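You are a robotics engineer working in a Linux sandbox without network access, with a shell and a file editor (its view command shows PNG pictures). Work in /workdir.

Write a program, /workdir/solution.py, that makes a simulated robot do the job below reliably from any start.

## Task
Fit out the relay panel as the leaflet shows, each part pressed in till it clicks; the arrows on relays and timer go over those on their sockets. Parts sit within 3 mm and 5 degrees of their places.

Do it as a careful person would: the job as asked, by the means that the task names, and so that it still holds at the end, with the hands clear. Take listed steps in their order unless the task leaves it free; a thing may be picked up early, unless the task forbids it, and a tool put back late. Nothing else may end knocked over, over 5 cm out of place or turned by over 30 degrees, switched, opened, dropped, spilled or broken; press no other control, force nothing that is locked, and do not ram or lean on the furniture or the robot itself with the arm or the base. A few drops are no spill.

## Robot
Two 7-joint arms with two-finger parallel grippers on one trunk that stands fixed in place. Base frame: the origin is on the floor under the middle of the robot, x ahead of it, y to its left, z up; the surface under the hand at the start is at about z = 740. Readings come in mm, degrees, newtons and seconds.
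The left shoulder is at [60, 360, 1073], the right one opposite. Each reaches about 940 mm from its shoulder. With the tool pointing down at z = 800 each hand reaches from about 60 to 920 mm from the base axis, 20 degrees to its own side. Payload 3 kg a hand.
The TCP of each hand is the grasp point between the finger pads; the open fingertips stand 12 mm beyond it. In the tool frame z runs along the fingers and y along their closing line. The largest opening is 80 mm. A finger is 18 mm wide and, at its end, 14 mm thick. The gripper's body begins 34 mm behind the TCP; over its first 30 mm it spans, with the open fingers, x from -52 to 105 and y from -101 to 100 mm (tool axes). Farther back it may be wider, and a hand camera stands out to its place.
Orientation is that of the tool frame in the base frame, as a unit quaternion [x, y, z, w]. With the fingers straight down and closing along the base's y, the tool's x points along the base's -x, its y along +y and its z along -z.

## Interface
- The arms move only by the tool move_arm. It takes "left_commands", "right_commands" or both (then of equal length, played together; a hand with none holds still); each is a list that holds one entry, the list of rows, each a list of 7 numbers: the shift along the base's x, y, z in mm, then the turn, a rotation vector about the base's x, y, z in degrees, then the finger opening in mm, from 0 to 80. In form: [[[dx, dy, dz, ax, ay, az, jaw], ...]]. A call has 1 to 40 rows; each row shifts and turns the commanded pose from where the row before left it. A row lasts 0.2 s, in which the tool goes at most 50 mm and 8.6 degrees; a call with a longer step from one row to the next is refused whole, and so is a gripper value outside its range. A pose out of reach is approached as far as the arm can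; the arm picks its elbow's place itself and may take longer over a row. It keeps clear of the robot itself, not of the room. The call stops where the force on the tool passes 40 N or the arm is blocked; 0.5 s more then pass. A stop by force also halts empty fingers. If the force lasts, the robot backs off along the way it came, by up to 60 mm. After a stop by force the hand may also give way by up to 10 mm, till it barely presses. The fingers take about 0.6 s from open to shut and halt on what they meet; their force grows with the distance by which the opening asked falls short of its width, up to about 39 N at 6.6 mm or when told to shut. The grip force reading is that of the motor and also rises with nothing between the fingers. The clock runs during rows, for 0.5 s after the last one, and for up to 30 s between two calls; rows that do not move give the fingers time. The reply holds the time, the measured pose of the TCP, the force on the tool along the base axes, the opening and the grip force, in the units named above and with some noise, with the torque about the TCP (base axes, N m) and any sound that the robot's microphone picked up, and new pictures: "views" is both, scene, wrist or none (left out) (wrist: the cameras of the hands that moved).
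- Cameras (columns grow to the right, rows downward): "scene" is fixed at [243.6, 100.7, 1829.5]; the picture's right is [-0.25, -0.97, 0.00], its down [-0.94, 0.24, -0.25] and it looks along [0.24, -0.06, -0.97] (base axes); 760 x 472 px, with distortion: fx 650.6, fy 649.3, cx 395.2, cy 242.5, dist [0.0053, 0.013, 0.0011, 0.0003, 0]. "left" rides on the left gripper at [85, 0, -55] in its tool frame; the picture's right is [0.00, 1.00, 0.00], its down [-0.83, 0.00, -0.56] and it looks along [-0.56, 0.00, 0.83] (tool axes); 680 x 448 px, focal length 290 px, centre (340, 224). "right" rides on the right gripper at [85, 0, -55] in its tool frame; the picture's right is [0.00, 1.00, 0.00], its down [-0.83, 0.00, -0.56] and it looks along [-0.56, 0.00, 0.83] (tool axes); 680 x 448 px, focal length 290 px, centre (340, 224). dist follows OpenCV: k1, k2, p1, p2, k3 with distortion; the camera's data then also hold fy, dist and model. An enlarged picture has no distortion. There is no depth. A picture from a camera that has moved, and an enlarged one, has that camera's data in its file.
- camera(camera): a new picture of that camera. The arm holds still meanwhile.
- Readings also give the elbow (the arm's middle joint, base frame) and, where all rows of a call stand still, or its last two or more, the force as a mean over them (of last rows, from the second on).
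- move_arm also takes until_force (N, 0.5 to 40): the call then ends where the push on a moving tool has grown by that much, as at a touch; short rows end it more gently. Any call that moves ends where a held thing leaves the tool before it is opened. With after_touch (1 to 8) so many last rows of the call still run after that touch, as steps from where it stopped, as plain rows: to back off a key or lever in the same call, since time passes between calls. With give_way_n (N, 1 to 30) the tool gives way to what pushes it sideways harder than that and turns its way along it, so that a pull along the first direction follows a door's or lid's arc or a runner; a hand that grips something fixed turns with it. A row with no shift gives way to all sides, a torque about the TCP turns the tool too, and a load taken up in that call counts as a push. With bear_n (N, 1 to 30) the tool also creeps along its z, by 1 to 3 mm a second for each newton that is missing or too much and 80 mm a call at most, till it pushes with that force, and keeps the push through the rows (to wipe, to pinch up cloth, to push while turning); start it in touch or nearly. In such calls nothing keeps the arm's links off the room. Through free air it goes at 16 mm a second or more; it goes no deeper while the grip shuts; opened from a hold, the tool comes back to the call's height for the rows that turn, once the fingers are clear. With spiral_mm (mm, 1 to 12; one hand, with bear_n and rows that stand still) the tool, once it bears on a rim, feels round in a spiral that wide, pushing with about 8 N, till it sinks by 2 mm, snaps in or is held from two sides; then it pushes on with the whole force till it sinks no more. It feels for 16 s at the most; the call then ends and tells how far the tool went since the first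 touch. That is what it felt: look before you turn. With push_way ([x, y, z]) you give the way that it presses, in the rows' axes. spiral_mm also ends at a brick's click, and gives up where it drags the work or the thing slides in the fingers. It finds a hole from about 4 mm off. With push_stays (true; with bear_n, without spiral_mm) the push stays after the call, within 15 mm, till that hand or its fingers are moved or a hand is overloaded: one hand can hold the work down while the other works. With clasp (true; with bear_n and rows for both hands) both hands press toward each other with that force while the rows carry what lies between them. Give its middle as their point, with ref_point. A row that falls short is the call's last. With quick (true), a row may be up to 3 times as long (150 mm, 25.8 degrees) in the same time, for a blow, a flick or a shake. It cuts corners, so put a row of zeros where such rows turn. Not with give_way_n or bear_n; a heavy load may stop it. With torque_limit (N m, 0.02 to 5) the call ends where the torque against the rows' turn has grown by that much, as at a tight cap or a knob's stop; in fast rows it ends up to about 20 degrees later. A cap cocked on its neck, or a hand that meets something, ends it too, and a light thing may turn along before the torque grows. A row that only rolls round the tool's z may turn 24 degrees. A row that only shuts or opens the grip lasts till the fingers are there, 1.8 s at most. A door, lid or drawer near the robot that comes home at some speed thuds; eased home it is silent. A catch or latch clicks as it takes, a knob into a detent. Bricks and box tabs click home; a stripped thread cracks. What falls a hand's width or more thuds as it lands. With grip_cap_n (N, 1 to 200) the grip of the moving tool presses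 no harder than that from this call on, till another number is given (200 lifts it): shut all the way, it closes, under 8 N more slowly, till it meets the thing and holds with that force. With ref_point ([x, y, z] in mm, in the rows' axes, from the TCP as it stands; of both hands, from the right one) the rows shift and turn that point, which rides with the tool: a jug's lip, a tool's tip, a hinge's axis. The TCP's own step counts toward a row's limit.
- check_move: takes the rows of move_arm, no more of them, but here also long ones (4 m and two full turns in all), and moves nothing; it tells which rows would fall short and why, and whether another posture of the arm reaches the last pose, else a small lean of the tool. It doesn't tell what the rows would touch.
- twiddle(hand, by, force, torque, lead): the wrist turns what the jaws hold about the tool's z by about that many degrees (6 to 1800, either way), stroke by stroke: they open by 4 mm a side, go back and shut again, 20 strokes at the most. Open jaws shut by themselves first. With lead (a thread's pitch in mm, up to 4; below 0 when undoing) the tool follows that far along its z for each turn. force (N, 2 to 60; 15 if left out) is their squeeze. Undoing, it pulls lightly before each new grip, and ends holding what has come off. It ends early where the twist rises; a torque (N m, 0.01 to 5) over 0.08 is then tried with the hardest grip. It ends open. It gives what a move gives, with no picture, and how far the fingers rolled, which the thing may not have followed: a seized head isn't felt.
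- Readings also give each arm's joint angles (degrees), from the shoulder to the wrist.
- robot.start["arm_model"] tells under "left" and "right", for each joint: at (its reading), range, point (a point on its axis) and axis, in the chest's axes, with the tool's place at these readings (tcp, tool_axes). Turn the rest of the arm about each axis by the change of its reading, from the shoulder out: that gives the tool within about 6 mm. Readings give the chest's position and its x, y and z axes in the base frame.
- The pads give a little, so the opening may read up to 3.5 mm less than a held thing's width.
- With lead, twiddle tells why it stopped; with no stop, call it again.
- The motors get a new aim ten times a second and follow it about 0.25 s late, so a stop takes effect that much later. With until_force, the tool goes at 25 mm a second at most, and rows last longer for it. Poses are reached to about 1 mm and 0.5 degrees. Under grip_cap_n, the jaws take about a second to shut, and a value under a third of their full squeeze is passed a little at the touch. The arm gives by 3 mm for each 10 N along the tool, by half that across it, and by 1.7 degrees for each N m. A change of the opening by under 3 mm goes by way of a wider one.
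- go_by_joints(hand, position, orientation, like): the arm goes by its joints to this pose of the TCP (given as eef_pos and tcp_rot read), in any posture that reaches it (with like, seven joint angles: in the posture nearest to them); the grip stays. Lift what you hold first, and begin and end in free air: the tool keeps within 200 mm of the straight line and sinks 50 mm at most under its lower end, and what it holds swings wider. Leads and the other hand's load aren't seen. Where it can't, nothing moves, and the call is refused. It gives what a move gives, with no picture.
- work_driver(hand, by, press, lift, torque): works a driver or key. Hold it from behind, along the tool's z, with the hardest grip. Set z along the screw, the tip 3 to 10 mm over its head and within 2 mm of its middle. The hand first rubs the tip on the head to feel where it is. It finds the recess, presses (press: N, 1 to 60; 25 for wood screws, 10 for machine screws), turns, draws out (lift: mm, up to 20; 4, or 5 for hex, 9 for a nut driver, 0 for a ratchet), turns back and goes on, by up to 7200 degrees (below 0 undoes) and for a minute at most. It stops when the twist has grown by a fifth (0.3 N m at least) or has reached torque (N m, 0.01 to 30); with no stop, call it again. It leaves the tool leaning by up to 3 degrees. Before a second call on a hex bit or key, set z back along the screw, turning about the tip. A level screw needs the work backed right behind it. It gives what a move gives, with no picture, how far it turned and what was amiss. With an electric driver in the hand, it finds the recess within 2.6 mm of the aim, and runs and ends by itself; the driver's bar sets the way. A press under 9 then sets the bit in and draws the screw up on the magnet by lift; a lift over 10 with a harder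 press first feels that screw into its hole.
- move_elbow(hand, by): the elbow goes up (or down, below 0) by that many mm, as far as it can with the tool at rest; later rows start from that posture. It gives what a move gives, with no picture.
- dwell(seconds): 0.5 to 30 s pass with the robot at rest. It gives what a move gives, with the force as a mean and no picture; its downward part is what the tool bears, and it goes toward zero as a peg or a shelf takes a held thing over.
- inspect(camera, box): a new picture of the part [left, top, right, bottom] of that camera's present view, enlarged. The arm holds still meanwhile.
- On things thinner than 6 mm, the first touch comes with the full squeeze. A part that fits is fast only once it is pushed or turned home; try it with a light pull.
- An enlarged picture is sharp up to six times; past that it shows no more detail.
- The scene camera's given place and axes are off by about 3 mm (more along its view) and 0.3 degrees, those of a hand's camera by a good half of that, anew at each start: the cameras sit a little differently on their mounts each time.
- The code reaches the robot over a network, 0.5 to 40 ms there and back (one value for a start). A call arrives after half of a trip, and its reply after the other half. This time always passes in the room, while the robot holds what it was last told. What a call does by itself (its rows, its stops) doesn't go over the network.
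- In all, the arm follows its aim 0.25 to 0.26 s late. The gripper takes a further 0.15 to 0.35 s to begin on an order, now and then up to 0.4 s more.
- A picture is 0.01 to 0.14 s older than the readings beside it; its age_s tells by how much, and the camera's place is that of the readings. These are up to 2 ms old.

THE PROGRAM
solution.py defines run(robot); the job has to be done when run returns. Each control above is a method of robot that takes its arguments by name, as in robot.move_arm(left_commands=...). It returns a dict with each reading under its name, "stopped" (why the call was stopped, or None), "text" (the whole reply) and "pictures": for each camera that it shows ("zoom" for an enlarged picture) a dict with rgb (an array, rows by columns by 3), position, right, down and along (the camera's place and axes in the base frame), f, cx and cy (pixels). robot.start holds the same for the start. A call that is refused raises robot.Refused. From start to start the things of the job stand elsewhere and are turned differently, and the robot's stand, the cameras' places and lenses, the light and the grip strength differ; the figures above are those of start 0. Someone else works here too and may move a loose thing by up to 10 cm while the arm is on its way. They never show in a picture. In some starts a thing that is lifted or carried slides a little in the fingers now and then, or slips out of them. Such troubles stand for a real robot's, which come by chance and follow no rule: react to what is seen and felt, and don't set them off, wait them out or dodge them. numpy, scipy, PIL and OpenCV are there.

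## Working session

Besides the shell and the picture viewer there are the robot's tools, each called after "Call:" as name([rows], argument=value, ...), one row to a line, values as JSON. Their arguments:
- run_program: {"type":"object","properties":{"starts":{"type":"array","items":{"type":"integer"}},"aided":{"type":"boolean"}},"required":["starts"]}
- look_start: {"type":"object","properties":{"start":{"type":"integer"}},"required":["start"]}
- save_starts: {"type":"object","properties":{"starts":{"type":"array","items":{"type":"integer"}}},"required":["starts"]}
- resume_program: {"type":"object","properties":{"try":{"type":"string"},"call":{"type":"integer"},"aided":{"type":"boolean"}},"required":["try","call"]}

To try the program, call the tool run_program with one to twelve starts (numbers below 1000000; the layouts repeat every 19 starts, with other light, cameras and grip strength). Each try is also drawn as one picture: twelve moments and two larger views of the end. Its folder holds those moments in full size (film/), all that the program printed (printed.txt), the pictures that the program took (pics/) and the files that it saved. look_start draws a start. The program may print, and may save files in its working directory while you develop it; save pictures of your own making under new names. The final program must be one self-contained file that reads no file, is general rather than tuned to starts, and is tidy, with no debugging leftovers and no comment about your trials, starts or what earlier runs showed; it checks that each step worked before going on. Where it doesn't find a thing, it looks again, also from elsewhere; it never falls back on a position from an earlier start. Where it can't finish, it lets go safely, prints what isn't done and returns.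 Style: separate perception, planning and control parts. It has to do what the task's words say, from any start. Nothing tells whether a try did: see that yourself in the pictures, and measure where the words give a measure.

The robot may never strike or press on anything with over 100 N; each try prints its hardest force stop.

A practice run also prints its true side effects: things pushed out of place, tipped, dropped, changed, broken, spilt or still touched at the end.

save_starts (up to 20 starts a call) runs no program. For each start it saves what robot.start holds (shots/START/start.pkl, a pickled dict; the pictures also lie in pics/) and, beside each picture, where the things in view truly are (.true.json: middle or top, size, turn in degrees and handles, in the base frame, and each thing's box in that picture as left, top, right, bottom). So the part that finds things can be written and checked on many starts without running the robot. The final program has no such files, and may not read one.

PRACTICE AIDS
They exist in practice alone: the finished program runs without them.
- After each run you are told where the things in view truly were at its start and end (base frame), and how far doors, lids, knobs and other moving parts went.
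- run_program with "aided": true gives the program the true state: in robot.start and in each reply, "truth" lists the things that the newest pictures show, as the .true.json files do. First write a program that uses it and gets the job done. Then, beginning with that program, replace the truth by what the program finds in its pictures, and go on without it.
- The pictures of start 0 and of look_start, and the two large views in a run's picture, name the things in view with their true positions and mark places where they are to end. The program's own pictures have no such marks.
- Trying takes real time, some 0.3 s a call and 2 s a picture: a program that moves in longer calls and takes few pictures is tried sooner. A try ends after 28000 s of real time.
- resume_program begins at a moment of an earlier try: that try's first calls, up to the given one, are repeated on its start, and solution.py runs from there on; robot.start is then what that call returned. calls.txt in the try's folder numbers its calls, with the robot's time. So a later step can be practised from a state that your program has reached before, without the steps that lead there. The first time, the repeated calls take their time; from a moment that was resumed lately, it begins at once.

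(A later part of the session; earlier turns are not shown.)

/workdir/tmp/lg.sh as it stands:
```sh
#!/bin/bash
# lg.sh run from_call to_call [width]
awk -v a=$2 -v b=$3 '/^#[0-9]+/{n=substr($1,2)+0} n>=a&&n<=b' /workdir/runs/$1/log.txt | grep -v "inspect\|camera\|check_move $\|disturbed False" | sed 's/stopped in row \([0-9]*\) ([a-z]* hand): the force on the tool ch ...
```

```bash
cd /workdir; cat src/p4c_moves.py src/p4d_choice.py src/p5_control.py
```

```text
# ======================================================================================
# Planning: grasps and moves
# ======================================================================================

FINGER_GAPS = [(8.0, 0.0), (5.0, 0.6), (3.0, 2.5), (2.0, 4.0)]  # room on each side of a part, and its cost
PUT_DOWN_COST = 12.0
SKEWS = (10, -10, 20, -20)


@functools.lru_cache(maxsize=None)
def grasps_of(kind):
    """All tool poses, in a part's frame, in which the gripper can hold it; their widths and costs."""
    found = []
    for hold in kind.holds:
        gripper = np.r_[finger_points(hold.width + 4), BODY_POINTS[BODY_POINTS[:, 2] > -50]]
        for sign, lean in itertools.product((1, -1), np.arange(-180, 180, 11.25)):
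            axes, along = np.eye(4), Y if hold.across[2] else -Z
            axes[:3, :3] = np.c_[np.cross(sign * hold.across, along), sign * hold.across, along]
            for (i, spot), (j, setback) in itertools.product(enumerate(hold.spots), enumerate(hold.setbacks)):
                pose = shift(*spot) @ axes @ turn(Y, lean) @ shift(z=-setback)
                points = carry(pose, gripper)
                if not any(solid.holds(points, 1.0).any() for solid in kind.bulk):
                    found.append((pose, hold.width, hold.cost + 0.8 * i + 0.7 * j))
    return [np.array(values) for values in zip(*found)]


def stance_costs(terrain, reaches, tools, widths, steepest, give=0.0):
    """For tool poses at which the fingers shut or open: the cost for each arm, and the best gap.

    With some give, the usual margins are waived and the hand may come that much too low.
    """
    care = 0.0 if give else 1.0
    lean = angle_between(tools[:, :3, 2], -Z)
    roll = np.abs(90 - angle_between(tools[:, :3, 1], Z))
    costs, gaps = np.full((len(reaches), len(tools)), np.inf), np.zeros(len(tools))
    left = np.flatnonzero((lean < steepest) & (roll < 25))
    margins = np.array([reach.margin(tools[left]) for reach in reaches]) + 6 * (1 - care)
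    costs[:, left] = np.where(margins > 0, np.maximum(25 - margins, 0) / 10 + lean[left] / 25, np.inf)
    left = left[margins.max(axis=0) > 0]
    left = left[terrain.room(tools[left], BODY_POINTS, 3 + 4.5 * care) > 4 * care - give]
    crowding = np.full(len(tools), np.inf)
    for (gap, price), width in itertools.product(FINGER_GAPS, np.unique(widths[left])):
        trying = left[(widths[left] == width) & (gaps[left] == 0) & (roll[left] < 3 * gap)]
        fingers = finger_points(width + 2 * gap, width)
        fitting = trying[terrain.room(tools[trying], fingers, 1.5 * care) > care - give]
        gaps[fitting] = gap
        crowding[fitting] = (price + 1.0 * (terrain.room(tools[fitting], fingers, 4.5) < 1)
                             + 1.5 * (terrain.room(tools[fitting], BODY_POINTS, 18) < 8))
    return costs + crowding + give, gaps


@dataclass
class Move:
    """A part taken by one hand and brought to its seat or to a free place."""

    part: Thing
    side: str
    grasp: np.ndarray
    width: float
    gap: float  # room on each side as the fingers come down
    skew: float  # how far they are then turned from the grasp
    goal: np.ndarray
    release: float  # the same as they let go
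    slot: Slot
    cost: float

    def take_at(self, pose):
        """The tool pose at which the fingers shut on the part at this pose."""
        return pose @ self.grasp @ turn(Z, self.skew)


class MovePlanner:
    """Finds the cheapest moves for one part; held is the move that has it in the hand already."""

    def __init__(self, part, others, table, reaches, held=None):
        self.part, self.held = part, held
        self.sides, self.reaches = list(reaches), list(reaches.values())
        self.terrain = Terrain(others, table)
        self.grasps, self.widths, self.costs = grasps_of(part.kind)
        self.skews = np.zeros(len(self.grasps) + 1)
        if held is None:
            picks, gaps = self.stances([part.pose])
            self.picks, self.pick_gaps, self.skews = picks[:, 0] + self.costs, gaps[0], self.skews[1:]
            for skew in SKEWS if np.isinf(self.picks).all() else ():
                self.try_skewed(skew)
        else:
            self.grasps, self.widths = np.r_[[held.grasp], self.grasps], np.r_[held.width, self.widths]
            self.costs = np.r_[0.0, self.costs]
            self.picks, self.pick_gaps = np.full((len(reaches), len(self.costs)), np.inf), 0 * self.costs
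            self.picks[self.sides.index(held.side), 0] = 0.0
        self.takeable = np.isfinite(self.picks).any(axis=1)

    def stances(self, poses, useful=None, steepest=60.0, give=8.0):
        """Costs by arm, pose and grasp, and gaps by pose and grasp, for the part at these poses."""
        chosen = np.arange(len(self.grasps)) if useful is None else np.flatnonzero(useful)
        costs = np.full((len(self.reaches), len(poses), len(self.grasps)), np.inf)
        gaps = np.zeros(costs.shape[1:])
        for k, pose in enumerate(poses):
            tools = pose @ self.grasps
            costs[:, k, chosen], gaps[k, chosen] = stance_costs(
                self.terrain, self.reaches, tools[chosen], self.widths[chosen], steepest)
            for allowance in (1.5, give) if self.held else ():
                if np.isinf(costs[self.sides.index(self.held.side), k, 0]):
                    costs[:, k, :1], gaps[k, :1] = stance_costs(
                        self.terrain, self.reaches, tools[:1], self.widths[:1], steepest + 6, allowance)
        return costs, gaps

    def seatings(self, seats):
        """The same for pressing the part in, which wants a hand that hardly leans."""
        costs, gaps = self.stances(seats, steepest=24.0, give=1.5)
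        return costs + 3 * (angle_between(self.grasps[:, :3, 2], -Z) / 11.25) ** 2, gaps

    def try_skewed(self, skew):
        """Adds the picks in which the fingers come down turned by this angle, and square the part up."""
        widths = self.widths / np.cos(np.radians(skew)) + 18 * abs(np.tan(np.radians(skew)))
        tools = self.part.pose @ self.grasps @ turn(Z, skew)
        costs, gaps = stance_costs(self.terrain, self.reaches, tools, widths.round(1), 35.0)
        costs += self.costs + abs(skew) / 2
        better = costs.min(axis=0) < self.picks.min(axis=0)
        self.picks[:, better], self.skews[better] = costs[:, better], skew
        self.pick_gaps[better] = (gaps + (widths - self.widths) / 2)[better]

    def moves(self, goals, costs, gaps, slot=None):
        """The moves to these goals, the cheapest first."""
        total = costs + self.picks[:, None]
        best = np.argwhere(np.isfinite(total))[np.argsort(total[np.isfinite(total)])[:40]]
        return [Move(self.part, self.sides[arm], self.grasps[grasp], self.widths[grasp],
                     self.pick_gaps[grasp], self.skews[grasp],
                     goals[goal], gaps[goal, grasp], slot, total[arm, goal, grasp])
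                for arm, goal, grasp in best]

    def free_spots(self, near, count, takers, avoid):
        """Roomy places near a point, in reach of an arm that can bring the part and of a taker."""
        places, free, inland = self.terrain.level_ground()
        ease = np.array([reach.ease(places + 30 * Z) for reach in self.reaches])
        ease = np.minimum(ease[self.takeable].max(axis=0), ease[takers].max(axis=0))
        merits = (np.minimum(free, 80) + np.minimum(ease, 40) + np.minimum(inland, 150)
                  - 0.2 * np.linalg.norm(places - near, axis=1))
        usable = (free > 0.65 * self.part.kind.radius) & (ease > -40)
        for place in avoid:
            usable &= np.linalg.norm(places - place, axis=1) > 140
        spots = []
        while usable.any() and len(spots) < count:
            spots.append(places[usable][np.argmax(merits[usable])])
            usable &= np.linalg.norm(places - spots[-1], axis=1) > 60
        return spots

    def resting_places(self, rests, spots):
        """Poses in which the part may rest on these spots, and a price for each near the table's edge."""
        kind = self.part.kind
        poses = [shift(*spot[:2], spot[2] + kind.height_at_rest(rest)) @ turn(Z, yaw) @ rest
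                 for spot in spots for rest in rests for yaw in range(0, 360, 30)]
        poses = [pose for pose, room in zip(poses, self.terrain.room(poses, kind.skin, 7.5)) if room > -1]
        outline = self.terrain.table.astype(np.float32)
        inland = np.array([cv2.pointPolygonTest(outline, pose[:2, 3].tolist(), True) for pose in poses])
        return poses, np.maximum(130 - inland, 0) / 12

    def onto(self, place, slot=None):
        """Moves that put the part down, or seat it, at this pose."""
        useful = np.isfinite(self.picks).any(axis=0)
        return self.moves([place], *(self.seatings([place]) if slot else self.stances([place], useful)), slot)

    def toward(self, slot, panel, detours):
        """Moves that seat the part, or that begin a way there with so many put-downs."""
        kind = self.part.kind
        seats = [panel.pose @ slot.seat @ symmetry for symmetry in kind.symmetries]
        seating, gaps = self.seatings(seats)
        if detours == 0:
            return self.moves(seats, seating, gaps, slot)
        last_leg = seating.min(axis=1) + self.costs
        takers = np.isfinite(last_leg).any(axis=1)
        if not (takers.any() and self.takeable.any()):
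            return []
        near = (self.part.position + seats[0][:3, 3]) / 2
        if detours == 1:
            places, prices = self.resting_places([UPRIGHT], self.free_spots(near, 10, takers, []))
            costs, gaps = self.stances(places, np.isfinite(np.r_[last_leg, self.picks]).any(axis=0))
        else:
            places, prices = self.resting_places(kind.rests[:5], self.free_spots(near, 4, takers, []))
            costs, gaps = self.stances(places)
        prices = prices + PUT_DOWN_COST
        onward = prices + np.min(costs + last_leg[:, None], axis=(0, 2))
        if detours == 2:
            again = np.min(costs + onward[:, None], axis=1, initial=np.inf) + self.costs
            onward = np.minimum(onward, prices + np.min(costs + again[:, None], axis=(0, 2)))
        return self.moves(places, costs + onward[:, None], gaps)

    def aside(self, avoid):
        """Moves that take the part out of the way of these places."""
        if not self.takeable.any():
            return []
        spots = self.free_spots(self.part.position, 6, self.takeable, avoid)
        places, prices = self.resting_places(self.part.kind.rests[:5], spots)
        costs, gaps = self.stances(places, np.isfinite(self.picks).any(axis=0))
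        lying = np.array([place[2, 2] < 0.9 for place in places], bool)
        return self.moves(places, costs + (prices + PUT_DOWN_COST * lying)[:, None], gaps)
# ======================================================================================
# Planning: the next move
# ======================================================================================

def moves_toward(slot, parts, things, world, reaches):
    """The moves that bring any of these parts nearer to a slot, the cheapest first."""
    planners = [MovePlanner(part, [thing for thing in things if thing is not part], world.table, reaches)
                for part in parts]
    moves = []
    for detours in range(3):
        if not moves or moves[0].cost > detours * PUT_DOWN_COST + 5:
            moves += [move for planner in planners for move in planner.toward(slot, world.panel, detours)]
            moves.sort(key=lambda move: move.cost)
    return moves


def next_moves(slot, world, reaches):
    """Moves for a part of the slot's kind or, if others are in its way, for one of those."""
    seat = world.panel.pose @ slot.seat
    squatters = [part for part in world.loose() if on_seat(part, slot.kind, seat)]
    parts = [part for part in world.loose() if part.kind is slot.kind]
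    parts = [part for part in parts if part in squatters][:1] or parts
    places = [seat[:3, 3]] + [part.position for part in parts]
    blockers = [part for part in squatters if part not in parts]
    if not blockers:
        moves = moves_toward(slot, parts, world.things, world, reaches)
        if moves:
            return moves
        near = sorted(world.loose(), key=lambda thing: np.linalg.norm(thing.position - places, axis=1).min())
        near = [thing for thing in near if thing not in parts or len(parts) > 1][:4]
        for group in [[thing] for thing in near] + [near]:
            others = [part for part in parts if part not in group]
            if moves_toward(slot, others, world.apart_from(*group), world, reaches):
                blockers = group
                break
    for blocker in blockers:
        moves = MovePlanner(blocker, world.apart_from(blocker), world.table, reaches).aside(places)
        if moves:
            return moves
    return []


def on_seat(part, kind, seat):
    """Whether a part lies where a part of this kind would come down to its seat."""
    points = carry(part.pose, part.kind.skin)
    return np.isfinite(Thing(kind, seat).top_at(points)).any()
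# ======================================================================================
# Control
# ======================================================================================

STILL = np.zeros(6)
MOST_ROWS = 40
PICTURE_SIZE, FOCAL = np.array([680, 448]), 290.0


class Arm:
    """One arm with its gripper and its camera."""

    def __init__(self, robot, side):
        self.robot, self.side, self.readings = robot, side, robot.start
        self.reach = Reach(side, robot.start["chest position"])
        self.rest = tool_pose([400, -390 * self.reach.sign, 1100])
        self.aim, self.jaw = self.pose, OPEN  # what the arm was last told
        self.tone, self.mount = None, np.eye(4)
        self.camera_offsets = []  # between where the readings and the pictures have the camera

    @property
    def pose(self):
        pose = shift(*self.readings[f"{self.side}_eef_pos"])
        pose[:3, :3] = Rotation.from_quat(self.readings[f"{self.side}_tcp_rot"]).as_matrix()
        return pose

    @property
    def width(self):
        return self.readings[f"{self.side}_width"]

    @property
    def force(self):
        return np.array(self.readings[f"{self.side}_wrist_force"])

    @property
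    def clicked(self):
        heard = [line for line in self.readings["text"].splitlines() if line.startswith("heard")]
        return any("snap" in line or "click" in line for line in heard)

    def commands(self, steps):
        return {f"{self.side}_commands": [[[*map(float, step), float(self.jaw)] for step in steps]]}

    def steps_through(self, poses):
        return [step_between(a, b) for a, b in zip([self.aim] + poses, poses)]

    def send(self, steps, **options):
        """Plays rows; tells whether all of them ran."""
        for first in range(0, len(steps), MOST_ROWS):
            rows = steps[first:first + MOST_ROWS]
            self.readings = self.robot.move_arm(**self.commands(rows), **options)
            self.aim = functools.reduce(stepped, rows, self.aim)
            if self.readings["stopped"]:
                self.aim = self.pose
                return False
        return True

    def can_follow(self, corners):
        """Asks the robot whether the arm reaches every pose on the way through these corners."""
        poses = self.reach.path([self.aim] + corners)
        poses = poses[::-int(np.ceil(len(poses) / MOST_ROWS))][::-1]
        try:
            reply = self.robot.check_move(**self.commands(self.steps_through(poses)))
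        except self.robot.Refused:
            return False
        return "fall short" not in reply["text"]

    def square_up(self):
        """Brings the elbow back over the line from the shoulder to the wrist if it has strayed."""
        joints = self.readings[f"{self.side}_joint angles"]
        if abs(joints[2]) < 15:
            return
        joints = self.reach.joints(self.aim, joints[3])
        with contextlib.suppress(self.robot.Refused):
            self.readings = self.robot.go_by_joints(
                hand=self.side, position=self.aim[:3, 3].tolist(), like=[float(angle) for angle in joints],
                orientation=Rotation.from_matrix(self.aim[:3, :3]).as_quat().tolist())
            if self.readings["stopped"]:
                self.aim = self.pose
                raise Trouble("the hand was stopped on its way")

    def glide(self, goal):
        """Goes briskly and straight to a pose."""
        for _ in range(2):
            if not self.send(self.steps_through(self.reach.line(self.aim, goal))):
                raise Trouble("the hand was stopped on its way")
            distance, angle = gap_between(self.pose, goal)
            if distance < 4 and angle < 2:
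                return
            self.aim = self.pose
        if distance > 12 or angle > 6:
            raise Trouble("the arm fell short")

    def follow(self, corners):
        """Goes through free air from corner to corner, feeling its way where it goes straight down."""
        for corner in corners:
            step = step_between(self.aim, corner)
            if np.abs(step[[0, 1, 3, 4, 5]]).max() > 3:
                for stop in self.reach.stages(self.aim, corner):
                    self.square_up()
                    self.glide(stop)
            elif step[2] > 0:
                self.glide(corner)
            elif not self.creep(corner, 5.0, 6.0):
                raise Trouble("the hand met something on its way down")

    def creep(self, goal, pace, force):
        """Goes toward a pose at this many mm a row till the force grows; tells whether it got there.

        In free air, where the hand ends up corrects the notion of its aim, a little each time.
        """
        step = step_between(self.aim, goal)
        count = int(np.ceil(max(np.linalg.norm(step[:3]) / pace, np.linalg.norm(step[3:]) / 3, 1)))
        arrived = self.send([step / count] * count, until_force=float(force))
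        if np.linalg.norm(self.force) < 2.5:
            miss = step_between(self.aim, self.pose)
            self.aim = stepped(self.aim, miss * (0.3 if np.linalg.norm(miss) < 2.5 else 1.0))
        return arrived

    def relax(self):
        """Takes the strain out of the arm."""
        if np.linalg.norm(self.force) > 2.5:
            self.send([step_between(self.aim, self.pose)])

    def set_jaw(self, opening):
        opening = min(opening, OPEN)
        if opening != self.jaw:
            self.jaw = opening
            self.send([STILL] * 3)

    def picture(self, target=None, span=None):
        """A picture of the hand camera; with a span, enlarged to about that many mm round the target."""
        camera = self.pose @ HAND_CAMERA
        if span is None:
            picture = self.robot.camera(camera=self.side)["pictures"][self.side]
        else:
            x, y, depth = carry(inverse(camera), target)
            half = PICTURE_SIZE / 2 * np.clip(FOCAL * span / depth / PICTURE_SIZE[1], 1 / 6, 1)
            middle = np.clip(PICTURE_SIZE / 2 + FOCAL * np.array([x, y]) / depth, half, PICTURE_SIZE - half)
            box = np.r_[middle - half, middle + half].tolist()
            picture = self.robot.inspect(camera=self.side, box=box)["pictures"]["zoom"]
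        self.camera_offsets.append(camera[:3, 3] - picture["position"])
        return {**picture, "position": picture["position"] + np.mean(self.camera_offsets, axis=0)}

    def view(self, target=None, span=None):
        return View(self.picture(target, span), self.width, self.tone, self.mount)
```

```bash
cd /workdir; cat src/p6_job.py
```

```text
# ======================================================================================
# The job
# ======================================================================================

# Where a hand stops to look over its half of the table: x, y outward, and its yaw outward.
SURVEYS = [[(400, 340, 0), (400, 115, 0), (620, 115, 0), (620, 340, 0)],
           [(480, 400, 30), (330, 200, -20), (520, 30, -40), (700, 230, 20)]]
HOVER = 42.0
TRIES_PER_SLOT = 14


class Job:
    """Brings the parts to their slots, one hand at a time."""

    def __init__(self, robot):
        self.arms = {side: Arm(robot, side) for side in ("left", "right")}
        self.reaches = {side: arm.reach for side, arm in self.arms.items()}
        self.arm = self.arms["left"]  # the one at work
        self.world = World()
        self.held = None  # the move whose part is in its hand
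        self.studied = set()  # the parts seen from close by since anything moved them
        self.scene_of_work = None

    # ---------------------------------------------------------------- getting about

    def terrain(self):
        return Terrain(self.world.things, self.world.table)

    def go(self, goal):
        arm, held = self.arm, self.held
        load = carry(inverse(held.grasp), held.part.kind.skin) if held else np.zeros((0, 3))
        arm.follow(route(arm.reach, self.terrain(), arm.aim, goal, arm.jaw, load))

    def park(self):
        if gap_between(self.arm.pose, self.arm.rest)[0] > 20:
            self.go(self.arm.rest)

    def use(self, side):
        if side != self.arm.side:
            self.park()
            self.arm = self.arms[side]

    def use_nearer_arm(self, place):
        ease = {side: reach.ease(place[None] + 150 * Z)[0] for side, reach in self.reaches.items()}
        if ease[self.arm.side] < 0:
            self.use(max(ease, key=ease.get))

    # ---------------------------------------------------------------- looking

    def look(self, target, wishes, span=None, subject=None):
        """Views of a place, taken by the hand at work from the wished directions."""
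        if not self.held:
            self.arm.set_jaw(OPEN)
        screens = [thing for thing in self.world.things
                   if thing.kind is LEAFLET or (subject and thing is not subject and not thing.kind.flat)]
        views = []
        for tool in viewpoints(self.arm.reach, self.terrain(), screens, target, wishes):
            self.go(tool)
            views.append(self.arm.view(target, span))
        return views

    def survey(self, stops):
        """Both hands look over the whole table from high up."""
        views = []
        for arm in self.arms.values():
            arm.set_jaw(OPEN)
            pictures, outward = [], -arm.reach.sign
            for x, y, yaw in stops:
                arm.follow([tool_pose([x, outward * y, 1050], outward * yaw, 12)])
                pictures.append(arm.picture())
            arm.follow([arm.rest])
            arm.tone = mat_tone(pictures) if arm.tone is None else arm.tone
            views += [View(picture, OPEN, arm.tone, arm.mount) for picture in pictures]
        if self.world.table is None:
            self.world.table = table_outline(views)
            self.reaches["right"].wall = self.world.table[:, 1].min()
        self.world.update(views)
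        self.studied.clear()

    def find_everything(self):
        for stops in SURVEYS:
            if not self.world.complete():
                self.park()
                self.survey(stops)

    def look_round(self, place):
        """Finds the things anew, first round a place and then, if need be, all over the table."""
        self.use_nearer_arm(place)
        self.world.update(self.look(np.r_[place[:2], TABLE + 20], WIDE_VIEWS))
        self.studied.clear()
        self.find_everything()

    def calibrate(self):
        """Finds from views of the panel how the working hand's camera sits on its mount."""
        for _ in range(3):
            panel = self.world.panel
            views = self.look(panel.position + 19 * Z, MOUNT_VIEWS, 220)
            others = [thing for thing in self.world.things if not thing.kind.flat]
            mount, pose, support = fit_mount(views, PANEL.shape, panel.pose, others)
            if support > 0.5:
                self.arm.mount = mount
                return self.world.set_pose(panel, pose)
            self.park()
            self.survey(SURVEYS[0])

    def study(self, part):
        """Looks at a part from close by to find just how it lies."""
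        self.scene_of_work = part.position
        views = self.look(part.position, CLOSE_VIEWS, 2.4 * part.kind.radius + 45, part)
        sighting = examine(self.world.evidence(part, views), part.position, 20) if len(views) > 1 else None
        if sighting is None or not sighting.convincing or sighting.edges < 0.55:
            self.world.things.remove(part)
            raise Trouble(f"the {part.kind.name} is not where it was")
        part.pose = sighting.thing.pose
        self.world.refit_boards(views, part.position)
        self.studied.add(part)

    # ---------------------------------------------------------------- choosing

    def feasible(self, move):
        """Whether there is a free way for a move, and the arm can follow it."""
        self.use(move.side)
        arm, goal = self.arm, move.goal @ move.grasp
        terrain = Terrain(self.world.apart_from(move.part), self.world.table)
        start = arm.aim if self.held else move.take_at(move.part.pose)
        load = carry(inverse(move.grasp), move.part.kind.skin)
        try:
            corners = [] if self.held else route(arm.reach, self.terrain(), arm.aim, start, arm.jaw)
            corners += route(arm.reach, terrain, start, goal, move.width, load)
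        except Trouble:
            return False
        return arm.can_follow(corners)

    def first_feasible(self, moves):
        ordered = sorted(moves, key=lambda move: move.cost - 1.0 * (move.side == self.arm.side))
        return next((move for move in ordered[:6] + ordered[6::8] if self.feasible(move)), None)

    def choose(self, slot):
        """The next move for a slot, once the part to be moved has been seen from close by."""
        while True:
            move = self.first_feasible(next_moves(slot, self.world, self.reaches))
            if move and move.part in self.studied:
                return move
            unseen = [part for part in self.world.loose() if part.kind is slot.kind and part not in self.studied]
            if not move and not unseen:
                raise Trouble(f"no way is seen to bring a {slot.kind.name}")
            if not move:
                self.use_nearer_arm(unseen[0].position)
            self.study(move.part if move else unseen[0])

    def choose_for_held(self, slot):
        """The best move for the part in the hand as it sits there now."""
        held, world = self.held, self.world
        planner = MovePlanner(held.part, world.things, world.table, self.reaches, held)
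        goal = world.seat_for(held.goal, held.slot) if held.slot else held.goal
        options = [lambda: planner.onto(goal, held.slot)] if slot else []
        if slot and slot.kind is held.part.kind:
            options += [functools.partial(planner.toward, slot, world.panel, detours) for detours in range(3)]
        options.append(lambda: planner.aside([world.panel.position]))
        for option in options:
            move = self.first_feasible(option())
            if move:
                return move
        raise Trouble(f"no place is seen for the {held.part.kind.name}")

    # ---------------------------------------------------------------- handling

    def check_hold(self):
        if abs(self.arm.width - self.held.width) > 4.5:
            raise Trouble(f"the {self.held.part.kind.name} is not in the fingers")

    def pick(self, move):
        arm, part, world = self.arm, move.part, self.world
        self.scene_of_work = part.position
        self.go(raised(move.take_at(part.pose), HOVER))
        arm.set_jaw(move.width + 2 * move.gap)
        views = [arm.view()]
        sighting = refine(world.evidence(part, views), part.pose, freedom=ON_TABLE)
        if not sighting.borne_out or world.disturbed(views, part.position):
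            raise Trouble("something has been moved")
        tool = move.take_at(sighting.thing.pose)
        self.studied.discard(part)
        all(arm.creep(raised(tool, height), pace, 5.0) for height, pace in [(HOVER - 5, 3), (15, 4), (0, 2)])
        if gap_between(arm.pose, tool)[0] > 3.0:
            raise Trouble(f"the fingers met something above the {part.kind.name}")
        arm.set_jaw(0.0)
        move.grasp = move.grasp @ shift(*carry(inverse(tool), arm.pose[:3, 3]) * [1, 0, 1])
        self.held = move
        world.things.remove(part)
        self.check_hold()
        self.lift()

    def lift(self):
        """Draws the held part up a little, and leaves it alone if it is fast."""
        arm, kind = self.arm, self.held.part.kind
        arm.relax()
        came_up = arm.creep(raised(arm.aim, 22), 3.0, 20.0)
        self.check_hold()
        if not came_up:
            self.let_go()
            raise Trouble(f"the {kind.name} does not come up")

    def measure(self):
        """Finds how the part sits in the hand and, over a slot, where the panel is."""
        arm, held = self.arm, self.held
        self.check_hold()
        kind, middle = held.part.kind, (arm.pose @ inverse(held.grasp))[:3, 3]
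        views = [arm.view(middle - 10 * Z, 2 * kind.radius + 40)] + ([arm.view()] if held.slot else [])
        sighting = fit_in_hand(views[:1], kind, views[0].tool @ inverse(held.grasp))
        if not sighting.borne_out:
            raise Trouble(f"the {kind.name} is not seen in the fingers")
        held.part.pose, held.grasp = sighting.thing.pose, inverse(sighting.thing.pose) @ views[0].tool
        if held.slot and not self.world.refit_panel(views, held.part):
            self.world.update(self.look(self.world.panel.position, WIDE_VIEWS), SCENERY)

    def line_up(self, slot):
        """Carries the held part over its goal, and corrects the plan by what is seen there."""
        for _ in range(5):
            self.go(raised(self.held.goal @ self.held.grasp, HOVER))
            self.measure()
            self.held = self.choose_for_held(slot)
            distance, angle = gap_between(self.arm.pose, raised(self.held.goal @ self.held.grasp, HOVER))
            if distance < 8 and angle < 6:
                return
        raise Trouble(f"the {self.held.part.kind.name} does not come into line")

    def let_go(self):
        """Opens the hand just enough and lifts it off the part."""
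        arm, held = self.arm, self.held
        self.scene_of_work = arm.pose[:3, 3]
        arm.relax()
        held.part.pose = tidied(held.part.kind, arm.pose @ inverse(held.grasp))
        arm.set_jaw(held.width + 2 * held.release)
        self.held = None
        self.world.things.append(held.part)
        if not arm.creep(raised(arm.aim, HOVER), 4.0, 6.0):
            raise Trouble("the fingers caught on something")

    def put_down(self):
        arm, tool = self.arm, self.held.goal @ self.held.grasp
        if arm.creep(raised(tool, HOVER - 5), 3.0, 4.0) and arm.creep(raised(tool, 4), 4.0, 4.0):
            arm.creep(raised(tool, -3), 0.6, 2.5)
        self.check_hold()
        if arm.pose[2, 3] > tool[2, 3] + 9:
            raise Trouble("something lies in the way")
        self.let_go()

    def press_in(self):
        """Brings the held part down on its seat and presses it; tells whether it clicked."""
        arm, held = self.arm, self.held
        above = held.part.kind.entry + 3.5
        tool = held.goal @ held.grasp
        if not (arm.creep(raised(tool, HOVER - 5), 3.0, 4.0) and arm.creep(raised(tool, above + 3), 4.0, 4.0)):
            return False
        self.measure()
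        tool = self.world.seat_for(held.goal, held.slot) @ held.grasp
        if gap_between(arm.pose, raised(tool, above))[0] > 6 or not arm.creep(raised(tool, above), 1.0, 4.0):
            return False
        for force in (16.0, 24.0, 32.0):
            way = arm.aim[2, 3] - tool[2, 3] + 0.3 * force + 1.5
            arm.creep(raised(arm.aim, -way), 0.8, max(force - arm.force[2], 2.0))
            if arm.clicked:
                return True
        return False

    def confirm(self, part, slot):
        """Checks by eye that a part is home."""
        world = self.world
        views = [self.arm.view(part.position, 2 * part.kind.radius + 60)]
        glance = refine(world.evidence(part, views), world.seat_for(part.pose, slot), 4.0, UP_OR_DOWN)
        if not (glance.borne_out and world.in_slot(glance.thing.pose, slot)):
            self.study(part)
            if not world.in_slot(part.pose, slot):
                raise Trouble(f"the {part.kind.name} is not home")
        world.seat(part, slot)

    def deliver(self, slot):
        """Takes the held part to its slot, or to a place on the way there."""
        for _ in range(3):
            self.line_up(slot)
            if not self.held.slot:
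                return self.put_down()
            part = self.held.part
            if self.press_in():
                self.let_go()
                return self.confirm(part, slot)
            self.check_hold()
            self.lift()
        raise Trouble(f"the {self.held.part.kind.name} does not click in")

    def empty_hand(self):
        """Lays a part that is still in the hand on a free place, and lifts the hand clear."""
        arm = self.arm
        arm.send([STILL] * 3)
        if self.held and arm.width > 5:
            try:
                self.held.slot = None
                self.held = self.choose_for_held(None)
                self.go(raised(self.held.goal @ self.held.grasp, HOVER))
                self.put_down()
            except Trouble:
                if self.held and arm.width > 5:
                    arm.creep(raised(arm.aim, TABLE - arm.aim[2, 3]), 2.0, 3.0)
                    self.let_go()
        if self.held:
            self.held, self.scene_of_work = None, arm.pose[:3, 3]
        if arm.pose[2, 3] < TABLE + 130:
            arm.creep(raised(arm.aim, TABLE + 130 - arm.aim[2, 3]), 5.0, 10.0)

    # ---------------------------------------------------------------- the whole

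    def prepare(self):
        for arm in self.arms.values():
            arm.follow([raised(arm.aim, max(1040 - arm.aim[2, 3], 1)), arm.rest])
        self.find_everything()
        if self.world.lacking([PANEL]):
            raise Trouble("the panel is not found")
        for side in reversed(self.arms):
            self.use(side)
            self.calibrate()

    def fill(self, slot):
        for _ in range(TRIES_PER_SLOT):
            try:
                move = self.choose(slot)
                if move.part.kind is slot.kind and self.world.in_slot(move.part.pose, slot, 0.8):
                    self.world.seat(move.part, slot)
                else:
                    self.pick(move)
                    self.deliver(slot)
            except Trouble as trouble:
                print(f"{slot.name}: {trouble}")
                self.empty_hand()
                self.look_round(self.scene_of_work)
            if slot in self.world.seated:
                return print(f"{slot.name}: home")
        raise Trouble(f"the {slot.name} could not be fitted")

    def do(self):
        self.prepare()
        for slot in SLOTS:
            self.fill(slot)

    def finish(self):
        if self.world.table is not None:
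            self.empty_hand()
            self.park()


def run(robot):
    job = Job(robot)
    for stage in (job.do, job.finish):
        try:
            stage()
        except (Trouble, robot.Refused) as trouble:
            print(f"Given up: {trouble}")
    undone = [slot.name for slot in SLOTS if slot not in job.world.seated]
    print("Not done: " + ", ".join(undone) if undone else "All parts are home.")
```

```bash
cd /workdir; for s in 0 3 25 20; do echo == $s; cat runs/015_start$s/printed.txt | cut -c1-200 | tail -20; grep -n "other arm\|leant" runs/015_start$s/log.txt | cut -c1-260 | head; done
```

```text
== 0
#111 back fuse: the arm fell short
#114 Given up: the arm fell short
#118 Not done: back fuse, front fuse, fuse cover, relay K1, relay K2, relay K3, timer, green plug X1, orange plug X2
real 259 cpu 53
== 3
#151 front fuse: something has been moved
#477 orange plug X2: the arm fell short
#482 Given up: the arm fell short
#485 Not done: orange plug X2
real 720 cpu 120
== 25
#501 green plug X1: the arm fell short
#506 Given up: the arm fell short
#510 Not done: green plug X1, orange plug X2
real 783 cpu 151
328:#219 check_move right hand would fall short: row 15, 16, 17, 18, 19, 20, 21, 22, 23, 24, 25, 26, 27 (row 15: the arm would meet the other arm; short by 6.0 mm and 0.0
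329:#220 check_move right hand would fall short: row 18, 19, 20, 21, 22, 23, 24, 25, 26 (row 18: the arm would meet the other arm; short by 12.0 mm and 2.0 degrees; anoth
330:#221 check_move right hand would fall short: row 17, 18, 19, 20, 21, 22, 23, 24, 25, 26 (row 17: the arm would meet the other arm; short by 4.0 mm and 0.0 degrees; an
331:#222 check_move right hand would fall short: row 15, 16, 17, 18, 19, 20, 21, 22, 23, 24, 25, 26, 27 (row 15: the arm would meet the other arm; short by 10.0 mm and 0.
332:#223 check_move right hand would fall short: row 15, 16, 17, 18, 19, 20, 21, 22, 23, 24, 25, 26, 27 (row 15: the arm would meet the other arm; short by 11.0 mm and 0.
333:#224 check_move right hand would fall short: row 17, 18, 19, 20, 21, 22, 23, 24, 25, 26 (row 17: the arm would meet the other arm; short by 7.0 mm and 0.0 degrees; an
334:#225 check_move right hand would fall short: row 11, 12, 13, 14, 15, 16, 17, 18, 19, 20, 21, 22 (row 11: the arm would meet the other arm; short by 3.0 mm and 1.0 deg
335:#226 check_move right hand would fall short: row 11, 12, 13, 14, 15, 16, 17, 18, 19, 20, 21, 22, 23 (row 11: the arm would meet the other arm; short by 8.0 mm and 2.0
336:#227 check_move right hand would fall short: row 15, 16, 17, 18, 19, 20, 21, 22, 23, 24 (row 15: the arm would meet the other arm; short by 12.0 mm and 0.0 degrees; a
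352:#241 check_move right hand would fall short: row 18, 19, 20, 21, 22, 23, 24, 25, 26 (row 18: the arm would meet the other arm; short by 8.0 mm and 1.0 degrees; anothe
== 20
#350 relay K2: the hand was stopped on its way
#376 relay K2: something has been moved
#404 relay K2: something has been moved
#463 relay K2: the fingers met something above the relay
#493 relay K2: the fingers met something above the relay
#513 relay K2: the relay is not where it was
#726 relay K3: the arm fell short
#732 Given up: the arm fell short
#738 Not done: relay K3, timer, green plug X1, orange plug X2
real 1216 cpu 339
```

```bash
cd /workdir; tmp/lg.sh 015_start20 335 520 230 | grep -v "^#[0-9]* t[0-9]* [lr] n[0-9]* d.* uf0" | cut -c1-420 | head -150
```

```text
#335 joints r -> [368.0, -516.4, 914.8] [-26.2, -18.2, -0.8, 165.2, -0.5, 33.3, -18.3] None
< examine S(relay@[388.5, -409.3, 771.1]y-86.8t0.0 c0.72 e0.84)  [1.3s]
< choose Move(relay@[388.5, -409.3, 771.1]y-86.8t0.0 right grasp[0.0, 2.0, 27.3] lean11.3 w34.0 gap8.0 sk0 rel8.0 -> [584.2, -56.8, 787.0]y-3.6t0.0 relay K2 c4.8)  [13.1s]
< in_slot False [388.5, -409.3, 771.1]y-86.8t0.0 seat [584.2, -56.8, 787.0]y-3.6t0.0 [0.0s]
> pick Move(relay@[388.5, -409.3, 771.1]y-86.8t0.0 right grasp[0.0, 2.0, 27.3] lean11.3 w34.0 gap8.0 sk0 rel8.0 -> [584.2, -56.8, 787.0]y-3.6t0.0 relay K2 c4.8)
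< hover S(relay@[388.3, -409.5, 771.1]y-87.2t0.0 c0.64 e0.88) from [388.5, -409.3, 771.1]y-86.8t0.0
#342 t541 r n2 d[-0.2, -0.2, -5.0] uf5 -> [390.6, -409.1, 835.6] F[0.2, -0.6, -0.2] w49.7 
#343 t542 r n6 d[-0.1, -0.1, -22.1] uf5 -> [390.7, -408.9, 813.4] F[0.0, 0.8, 0.4] w49.7 
#344 t545 r n8 d[-0.1, -0.2, -15.0] uf5 -> [389.7, -409.4, 798.2] F[0.1, -0.4, 0.9] w49.7 
#346 t548 r n8 d[0.0, 0.0, 22.0] uf20 -> [389.8, -409.2, 819.8] F[0.0, -0.2, -1.0] w33.6 
#349 joints r -> [487.2, -232.4, 885.4] [16.6, 6.0, 1.3, 140.5, -7.6, 44.0, -20.4] None
PRINT relay K2: the hand was stopped on its way
> empty_hand
> look_round [584.5, -55.3, 885.5]
< examine S(relay@[568.9, -70.7, 783.7]y-95.4t86.4 c0.59 e0.65)  [3.7s]
< find S(relay@[568.9, -70.7, 783.7]y-95.4t86.4 c0.59 e0.65)  [3.9s]
< update None leaflet@[859.1, -182.5, 740.0]y-109.9t0.0 | panel@[527.9, -87.3, 740.0]y-3.6t0.0 | fuse board@[525.8, 175.9, 740.0]y-86.2t0.0 | relay board@[531.7, -380.4, 740.0]y-89.0t0.0 | timer@[641.6, -430.1, 782.9]y59.6t0.0 | r
> choose relay K2
> study relay@[568.9, -70.7, 783.7]y-95.4t86.4
< examine S(relay@[558.2, -80.4, 774.7]y-33.7t85.5 c0.69 e0.59)  [4.1s]
< choose Move(relay@[558.2, -80.4, 774.7]y-33.7t85.5 right grasp[7.1, 0.0, -3.6] lean135.0 w34.0 gap8.0 sk0 rel8.0 -> [690.0, 36.0, 757.0]y-135.0t90.0 None c36.2)  [33.4s]
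< in_slot False [558.2, -80.4, 774.7]y-33.7t85.5 seat [583.9, -56.8, 787.0]y-3.6t0.0 [0.0s]
> pick Move(relay@[558.2, -80.4, 774.7]y-33.7t85.5 right grasp[7.1, 0.0, -3.6] lean135.0 w34.0 gap8.0 sk0 rel8.0 -> [690.0, 36.0, 757.0]y-135.0t90.0 None c36.2)
#374 t610 r n8 d[0.0, 0.0, -37.9] uf6 -> [558.2, -83.4, 823.1] F[-0.4, 0.6, 0.4] w79.8 
< hover S(relay@[557.0, -80.0, 774.7]y-34.8t85.5 c0.20 e0.51) from [558.2, -80.4, 774.7]y-33.7t85.5
! pick something has been moved
PRINT relay K2: something has been moved
> empty_hand
#378 t616 r n10 d[0.0, 0.0, 46.7] uf10 -> [558.7, -83.3, 870.5] F[0.4, -0.1, 0.5] w49.7 
> look_round [558.2, -80.4, 774.7]
< update None leaflet@[859.5, -182.2, 740.0]y-109.9t0.0 | panel@[527.8, -87.2, 740.0]y-3.6t0.0 | fuse board@[525.9, 175.8, 740.0]y-86.2t0.0 | relay board@[531.6, -380.4, 740.0]y-89.0t0.0 | timer@[641.7, -430.3, 782.6]y59.4t0.0 | r
> choose relay K2
> study relay@[558.5, -80.1, 772.4]y-24.3t87.6
< examine S(relay@[558.4, -80.1, 782.2]y-5.2t89.9 c0.65 e0.61)  [4.4s]
< choose Move(relay@[558.4, -80.1, 782.2]y-5.2t89.9 right grasp[1.2, -5.9, 0.0] lean90.0 w62.8 gap8.0 sk0 rel8.0 -> [726.0, 45.0, 757.0]y150.0t90.0 None c35.6)  [34.8s]
< in_slot False [558.4, -80.1, 782.2]y-5.2t89.9 seat [583.8, -56.7, 787.0]y-3.6t0.0 [0.0s]
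> pick Move(relay@[558.4, -80.1, 782.2]y-5.2t89.9 right grasp[1.2, -5.9, 0.0] lean90.0 w62.8 gap8.0 sk0 rel8.0 -> [726.0, 45.0, 757.0]y150.0t90.0 None c35.6)
#402 t669 r n6 d[0.0, 0.0, -26.7] uf6 -> [559.9, -79.4, 830.6] F[0.1, 0.7, 0.6] w80.1 
< hover S(relay@[557.5, -79.1, 782.2]y-4.9t89.9 c0.17 e0.59) from [558.4, -80.1, 782.2]y-5.2t89.9
! pick something has been moved
PRINT relay K2: something has been moved
> empty_hand
#406 t674 r n8 d[0.0, 0.0, 40.0] uf10 -> [560.1, -79.9, 870.0] F[0.2, -0.1, -0.7] w80.1 
> look_round [558.4, -80.1, 782.2]
< update None leaflet@[859.2, -182.2, 740.0]y-110.0t0.0 | panel@[527.8, -87.0, 740.0]y-3.6t0.0 | fuse board@[525.9, 176.0, 740.0]y-86.2t0.0 | relay board@[531.7, -380.4, 740.0]y-88.9t0.0 | timer@[641.8, -429.8, 782.7]y59.5t0.0 | r
> choose relay K2
> study relay@[359.8, -288.7, 755.3]y-119.5t90.6
< examine S(relay@[359.3, -289.5, 757.2]y-24.2t90.0 c0.77 e0.93)  [1.7s]
> study relay@[559.2, -79.3, 774.0]y-0.9t87.9
< examine S(relay@[560.0, -71.4, 780.0]y-58.7t55.8 c0.72 e0.61)  [4.6s]
< choose Move(relay@[560.0, -71.4, 780.0]y-58.7t55.8 right grasp[8.3, 0.0, 9.1] lean56.3 w34.0 gap12.4 sk-20 rel8.0 -> [726.0, 45.0, 771.4]y-90.0t0.0 None c28.2)  [28.7s]
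< in_slot False [560.0, -71.4, 780.0]y-58.7t55.8 seat [583.9, -56.5, 787.0]y-3.6t0.0 [0.0s]
> pick Move(relay@[560.0, -71.4, 780.0]y-58.7t55.8 right grasp[8.3, 0.0, 9.1] lean56.3 w34.0 gap12.4 sk-20 rel8.0 -> [726.0, 45.0, 771.4]y-90.0t0.0 None c28.2)
#432 t719 r n4 d[0.0, 0.0, -17.3] uf6 -> [561.8, -68.6, 834.4] F[-0.7, -0.1, 0.0] w80.1 
< hover S(relay@[556.7, -71.2, 780.0]y-66.7t55.8 c0.03 e0.43) from [560.0, -71.4, 780.0]y-58.7t55.8
! pick something has been moved
PRINT relay K2: something has been moved
> empty_hand
#436 t724 r n8 d[0.0, 0.0, 36.1] uf10 -> [561.6, -69.2, 870.5] F[-0.1, 0.1, -0.4] w59.0 
> look_round [560.0, -71.4, 780.0]
< update None leaflet@[859.7, -182.6, 740.0]y-109.9t0.0 | panel@[527.8, -87.2, 740.0]y-3.6t0.0 | fuse board@[525.9, 175.9, 740.0]y-86.2t0.0 | relay board@[531.7, -380.5, 740.0]y-88.9t0.0 | timer@[642.0, -430.1, 782.7]y59.2t0.0 | r
> choose relay K2
> study relay@[560.5, -72.2, 783.6]y-63.5t53.9
< examine S(relay@[555.9, -89.0, 786.8]y4.0t86.5 c0.69 e0.59)  [3.7s]
< choose Move(relay@[555.9, -89.0, 786.8]y4.0t86.5 right grasp[0.0, -4.0, 3.5] lean90.0 w34.0 gap8.0 sk0 rel8.0 -> [735.0, -63.0, 757.0]y30.0t90.0 None c29.5)  [27.6s]
< in_slot False [555.9, -89.0, 786.8]y4.0t86.5 seat [583.9, -56.7, 787.0]y-3.6t0.0 [0.0s]
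> pick Move(relay@[555.9, -89.0, 786.8]y4.0t86.5 right grasp[0.0, -4.0, 3.5] lean90.0 w34.0 gap8.0 sk0 rel8.0 -> [735.0, -63.0, 757.0]y30.0t90.0 None c29.5)
#458 t768 r n3 d[0.0, 0.0, -12.5] uf6 -> [555.4, -84.7, 833.5] F[0.4, -0.2, -0.3] w80.0 
< hover S(relay@[556.9, -91.1, 786.8]y2.1t86.5 c0.69 e0.51) from [555.9, -89.0, 786.8]y4.0t86.5
#461 t770 r n2 d[1.3, -2.4, -5.2] uf5 -> [556.6, -87.4, 828.2] F[0.2, 0.1, -0.7] w50.1 
#462 t772 r n6 d[0.2, -0.1, -22.1] uf5 -> [556.2, -87.5, 806.2] F[-0.4, 0.4, 0.7] w50.1 
#463 t774 r n8 d[0.3, -0.1, -15.1] uf5 -> [556.5, -87.2, 794.5] F[-1.2, -0.6, 0.8] w50.1 STOP8
! pick the fingers met something above the relay
PRINT relay K2: the fingers met something above the relay
> empty_hand
#465 t779 r n16 d[0.0, 0.0, 75.5] uf10 -> [556.1, -87.1, 869.5] F[0.5, 0.1, 0.4] w50.1 
> look_round [555.9, -89.0, 786.8]
#467 joints r -> [556.0, -87.2, 869.8] [27.6, 21.8, 0.0, 120.5, 9.1, 42.3, -71.0] None
< update None leaflet@[859.4, -182.0, 740.0]y-110.0t0.0 | panel@[527.8, -87.1, 740.0]y-3.6t0.0 | fuse board@[525.9, 175.8, 740.0]y-86.2t0.0 | relay board@[531.7, -380.3, 740.0]y-89.0t0.0 | timer@[641.8, -429.7, 782.9]y59.3t0.0 | r
> choose relay K2
> study relay@[557.2, -88.8, 786.1]y4.6t86.6
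< examine S(relay@[560.7, -69.3, 789.9]y-6.6t23.6 c0.77 e0.90)  [1.8s]
< choose Move(relay@[560.7, -69.3, 789.9]y-6.6t23.6 right grasp[0.0, 0.0, 21.5] lean0.0 w34.0 gap8.0 sk0 rel8.0 -> [583.9, -56.6, 787.0]y-3.6t0.0 relay K2 c0.9)  [20.2s]
< in_slot False [560.7, -69.3, 789.9]y-6.6t23.6 seat [583.9, -56.6, 787.0]y-3.6t0.0 [0.0s]
> pick Move(relay@[560.7, -69.3, 789.9]y-6.6t23.6 right grasp[0.0, 0.0, 21.5] lean0.0 w34.0 gap8.0 sk0 rel8.0 -> [583.9, -56.6, 787.0]y-3.6t0.0 relay K2 c0.9)
#487 joints r -> [576.6, -64.7, 902.6] [31.4, 20.0, 0.2, 119.3, -18.2, 39.2, 35.6] None
#489 t819 r n5 d[0.0, 0.0, -20.9] uf6 -> [556.7, -61.6, 851.8] F[-0.2, -0.5, 1.3] w80.1 
< hover S(relay@[560.5, -69.2, 789.9]y-7.7t23.6 c0.46 e0.86) from [560.7, -69.3, 789.9]y-6.6t23.6
#492 t822 r n2 d[-0.0, 0.2, -5.1] uf5 -> [556.5, -61.2, 846.6] F[-0.4, -0.4, 0.4] w49.8 
#493 t824 r n6 d[0.1, -0.1, -22.0] uf5 -> [556.2, -61.2, 833.7] F[-0.1, -0.7, -0.6] w49.8 STOP6
! pick the fingers met something above the relay
PRINT relay K2: the fingers met something above the relay
> empty_hand
#495 t827 r n8 d[0.0, 0.0, 36.3] uf10 -> [556.8, -61.4, 869.8] F[-0.1, 0.3, 0.6] w49.8 
> look_round [560.7, -69.3, 789.9]
< update None leaflet@[859.3, -182.2, 740.0]y-110.0t0.0 | panel@[527.8, -87.1, 740.0]y-3.6t0.0 | fuse board@[525.9, 176.0, 740.0]y-86.2t0.0 | relay board@[531.5, -380.4, 740.0]y-88.9t0.0 | timer@[641.7, -430.3, 782.4]y59.4t0.0 | r
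> choose relay K2
> study relay@[560.3, -69.1, 790.1]y-6.8t26.5
< examine S(relay@[554.8, -70.8, 777.4]y122.2t75.9 c0.75 e0.55)  [3.7s]
! study the relay is not where it was
! choose the relay is not where it was
PRINT relay K2: the relay is not where it was
> empty_hand
> look_round [560.3, -69.1, 790.1]
```

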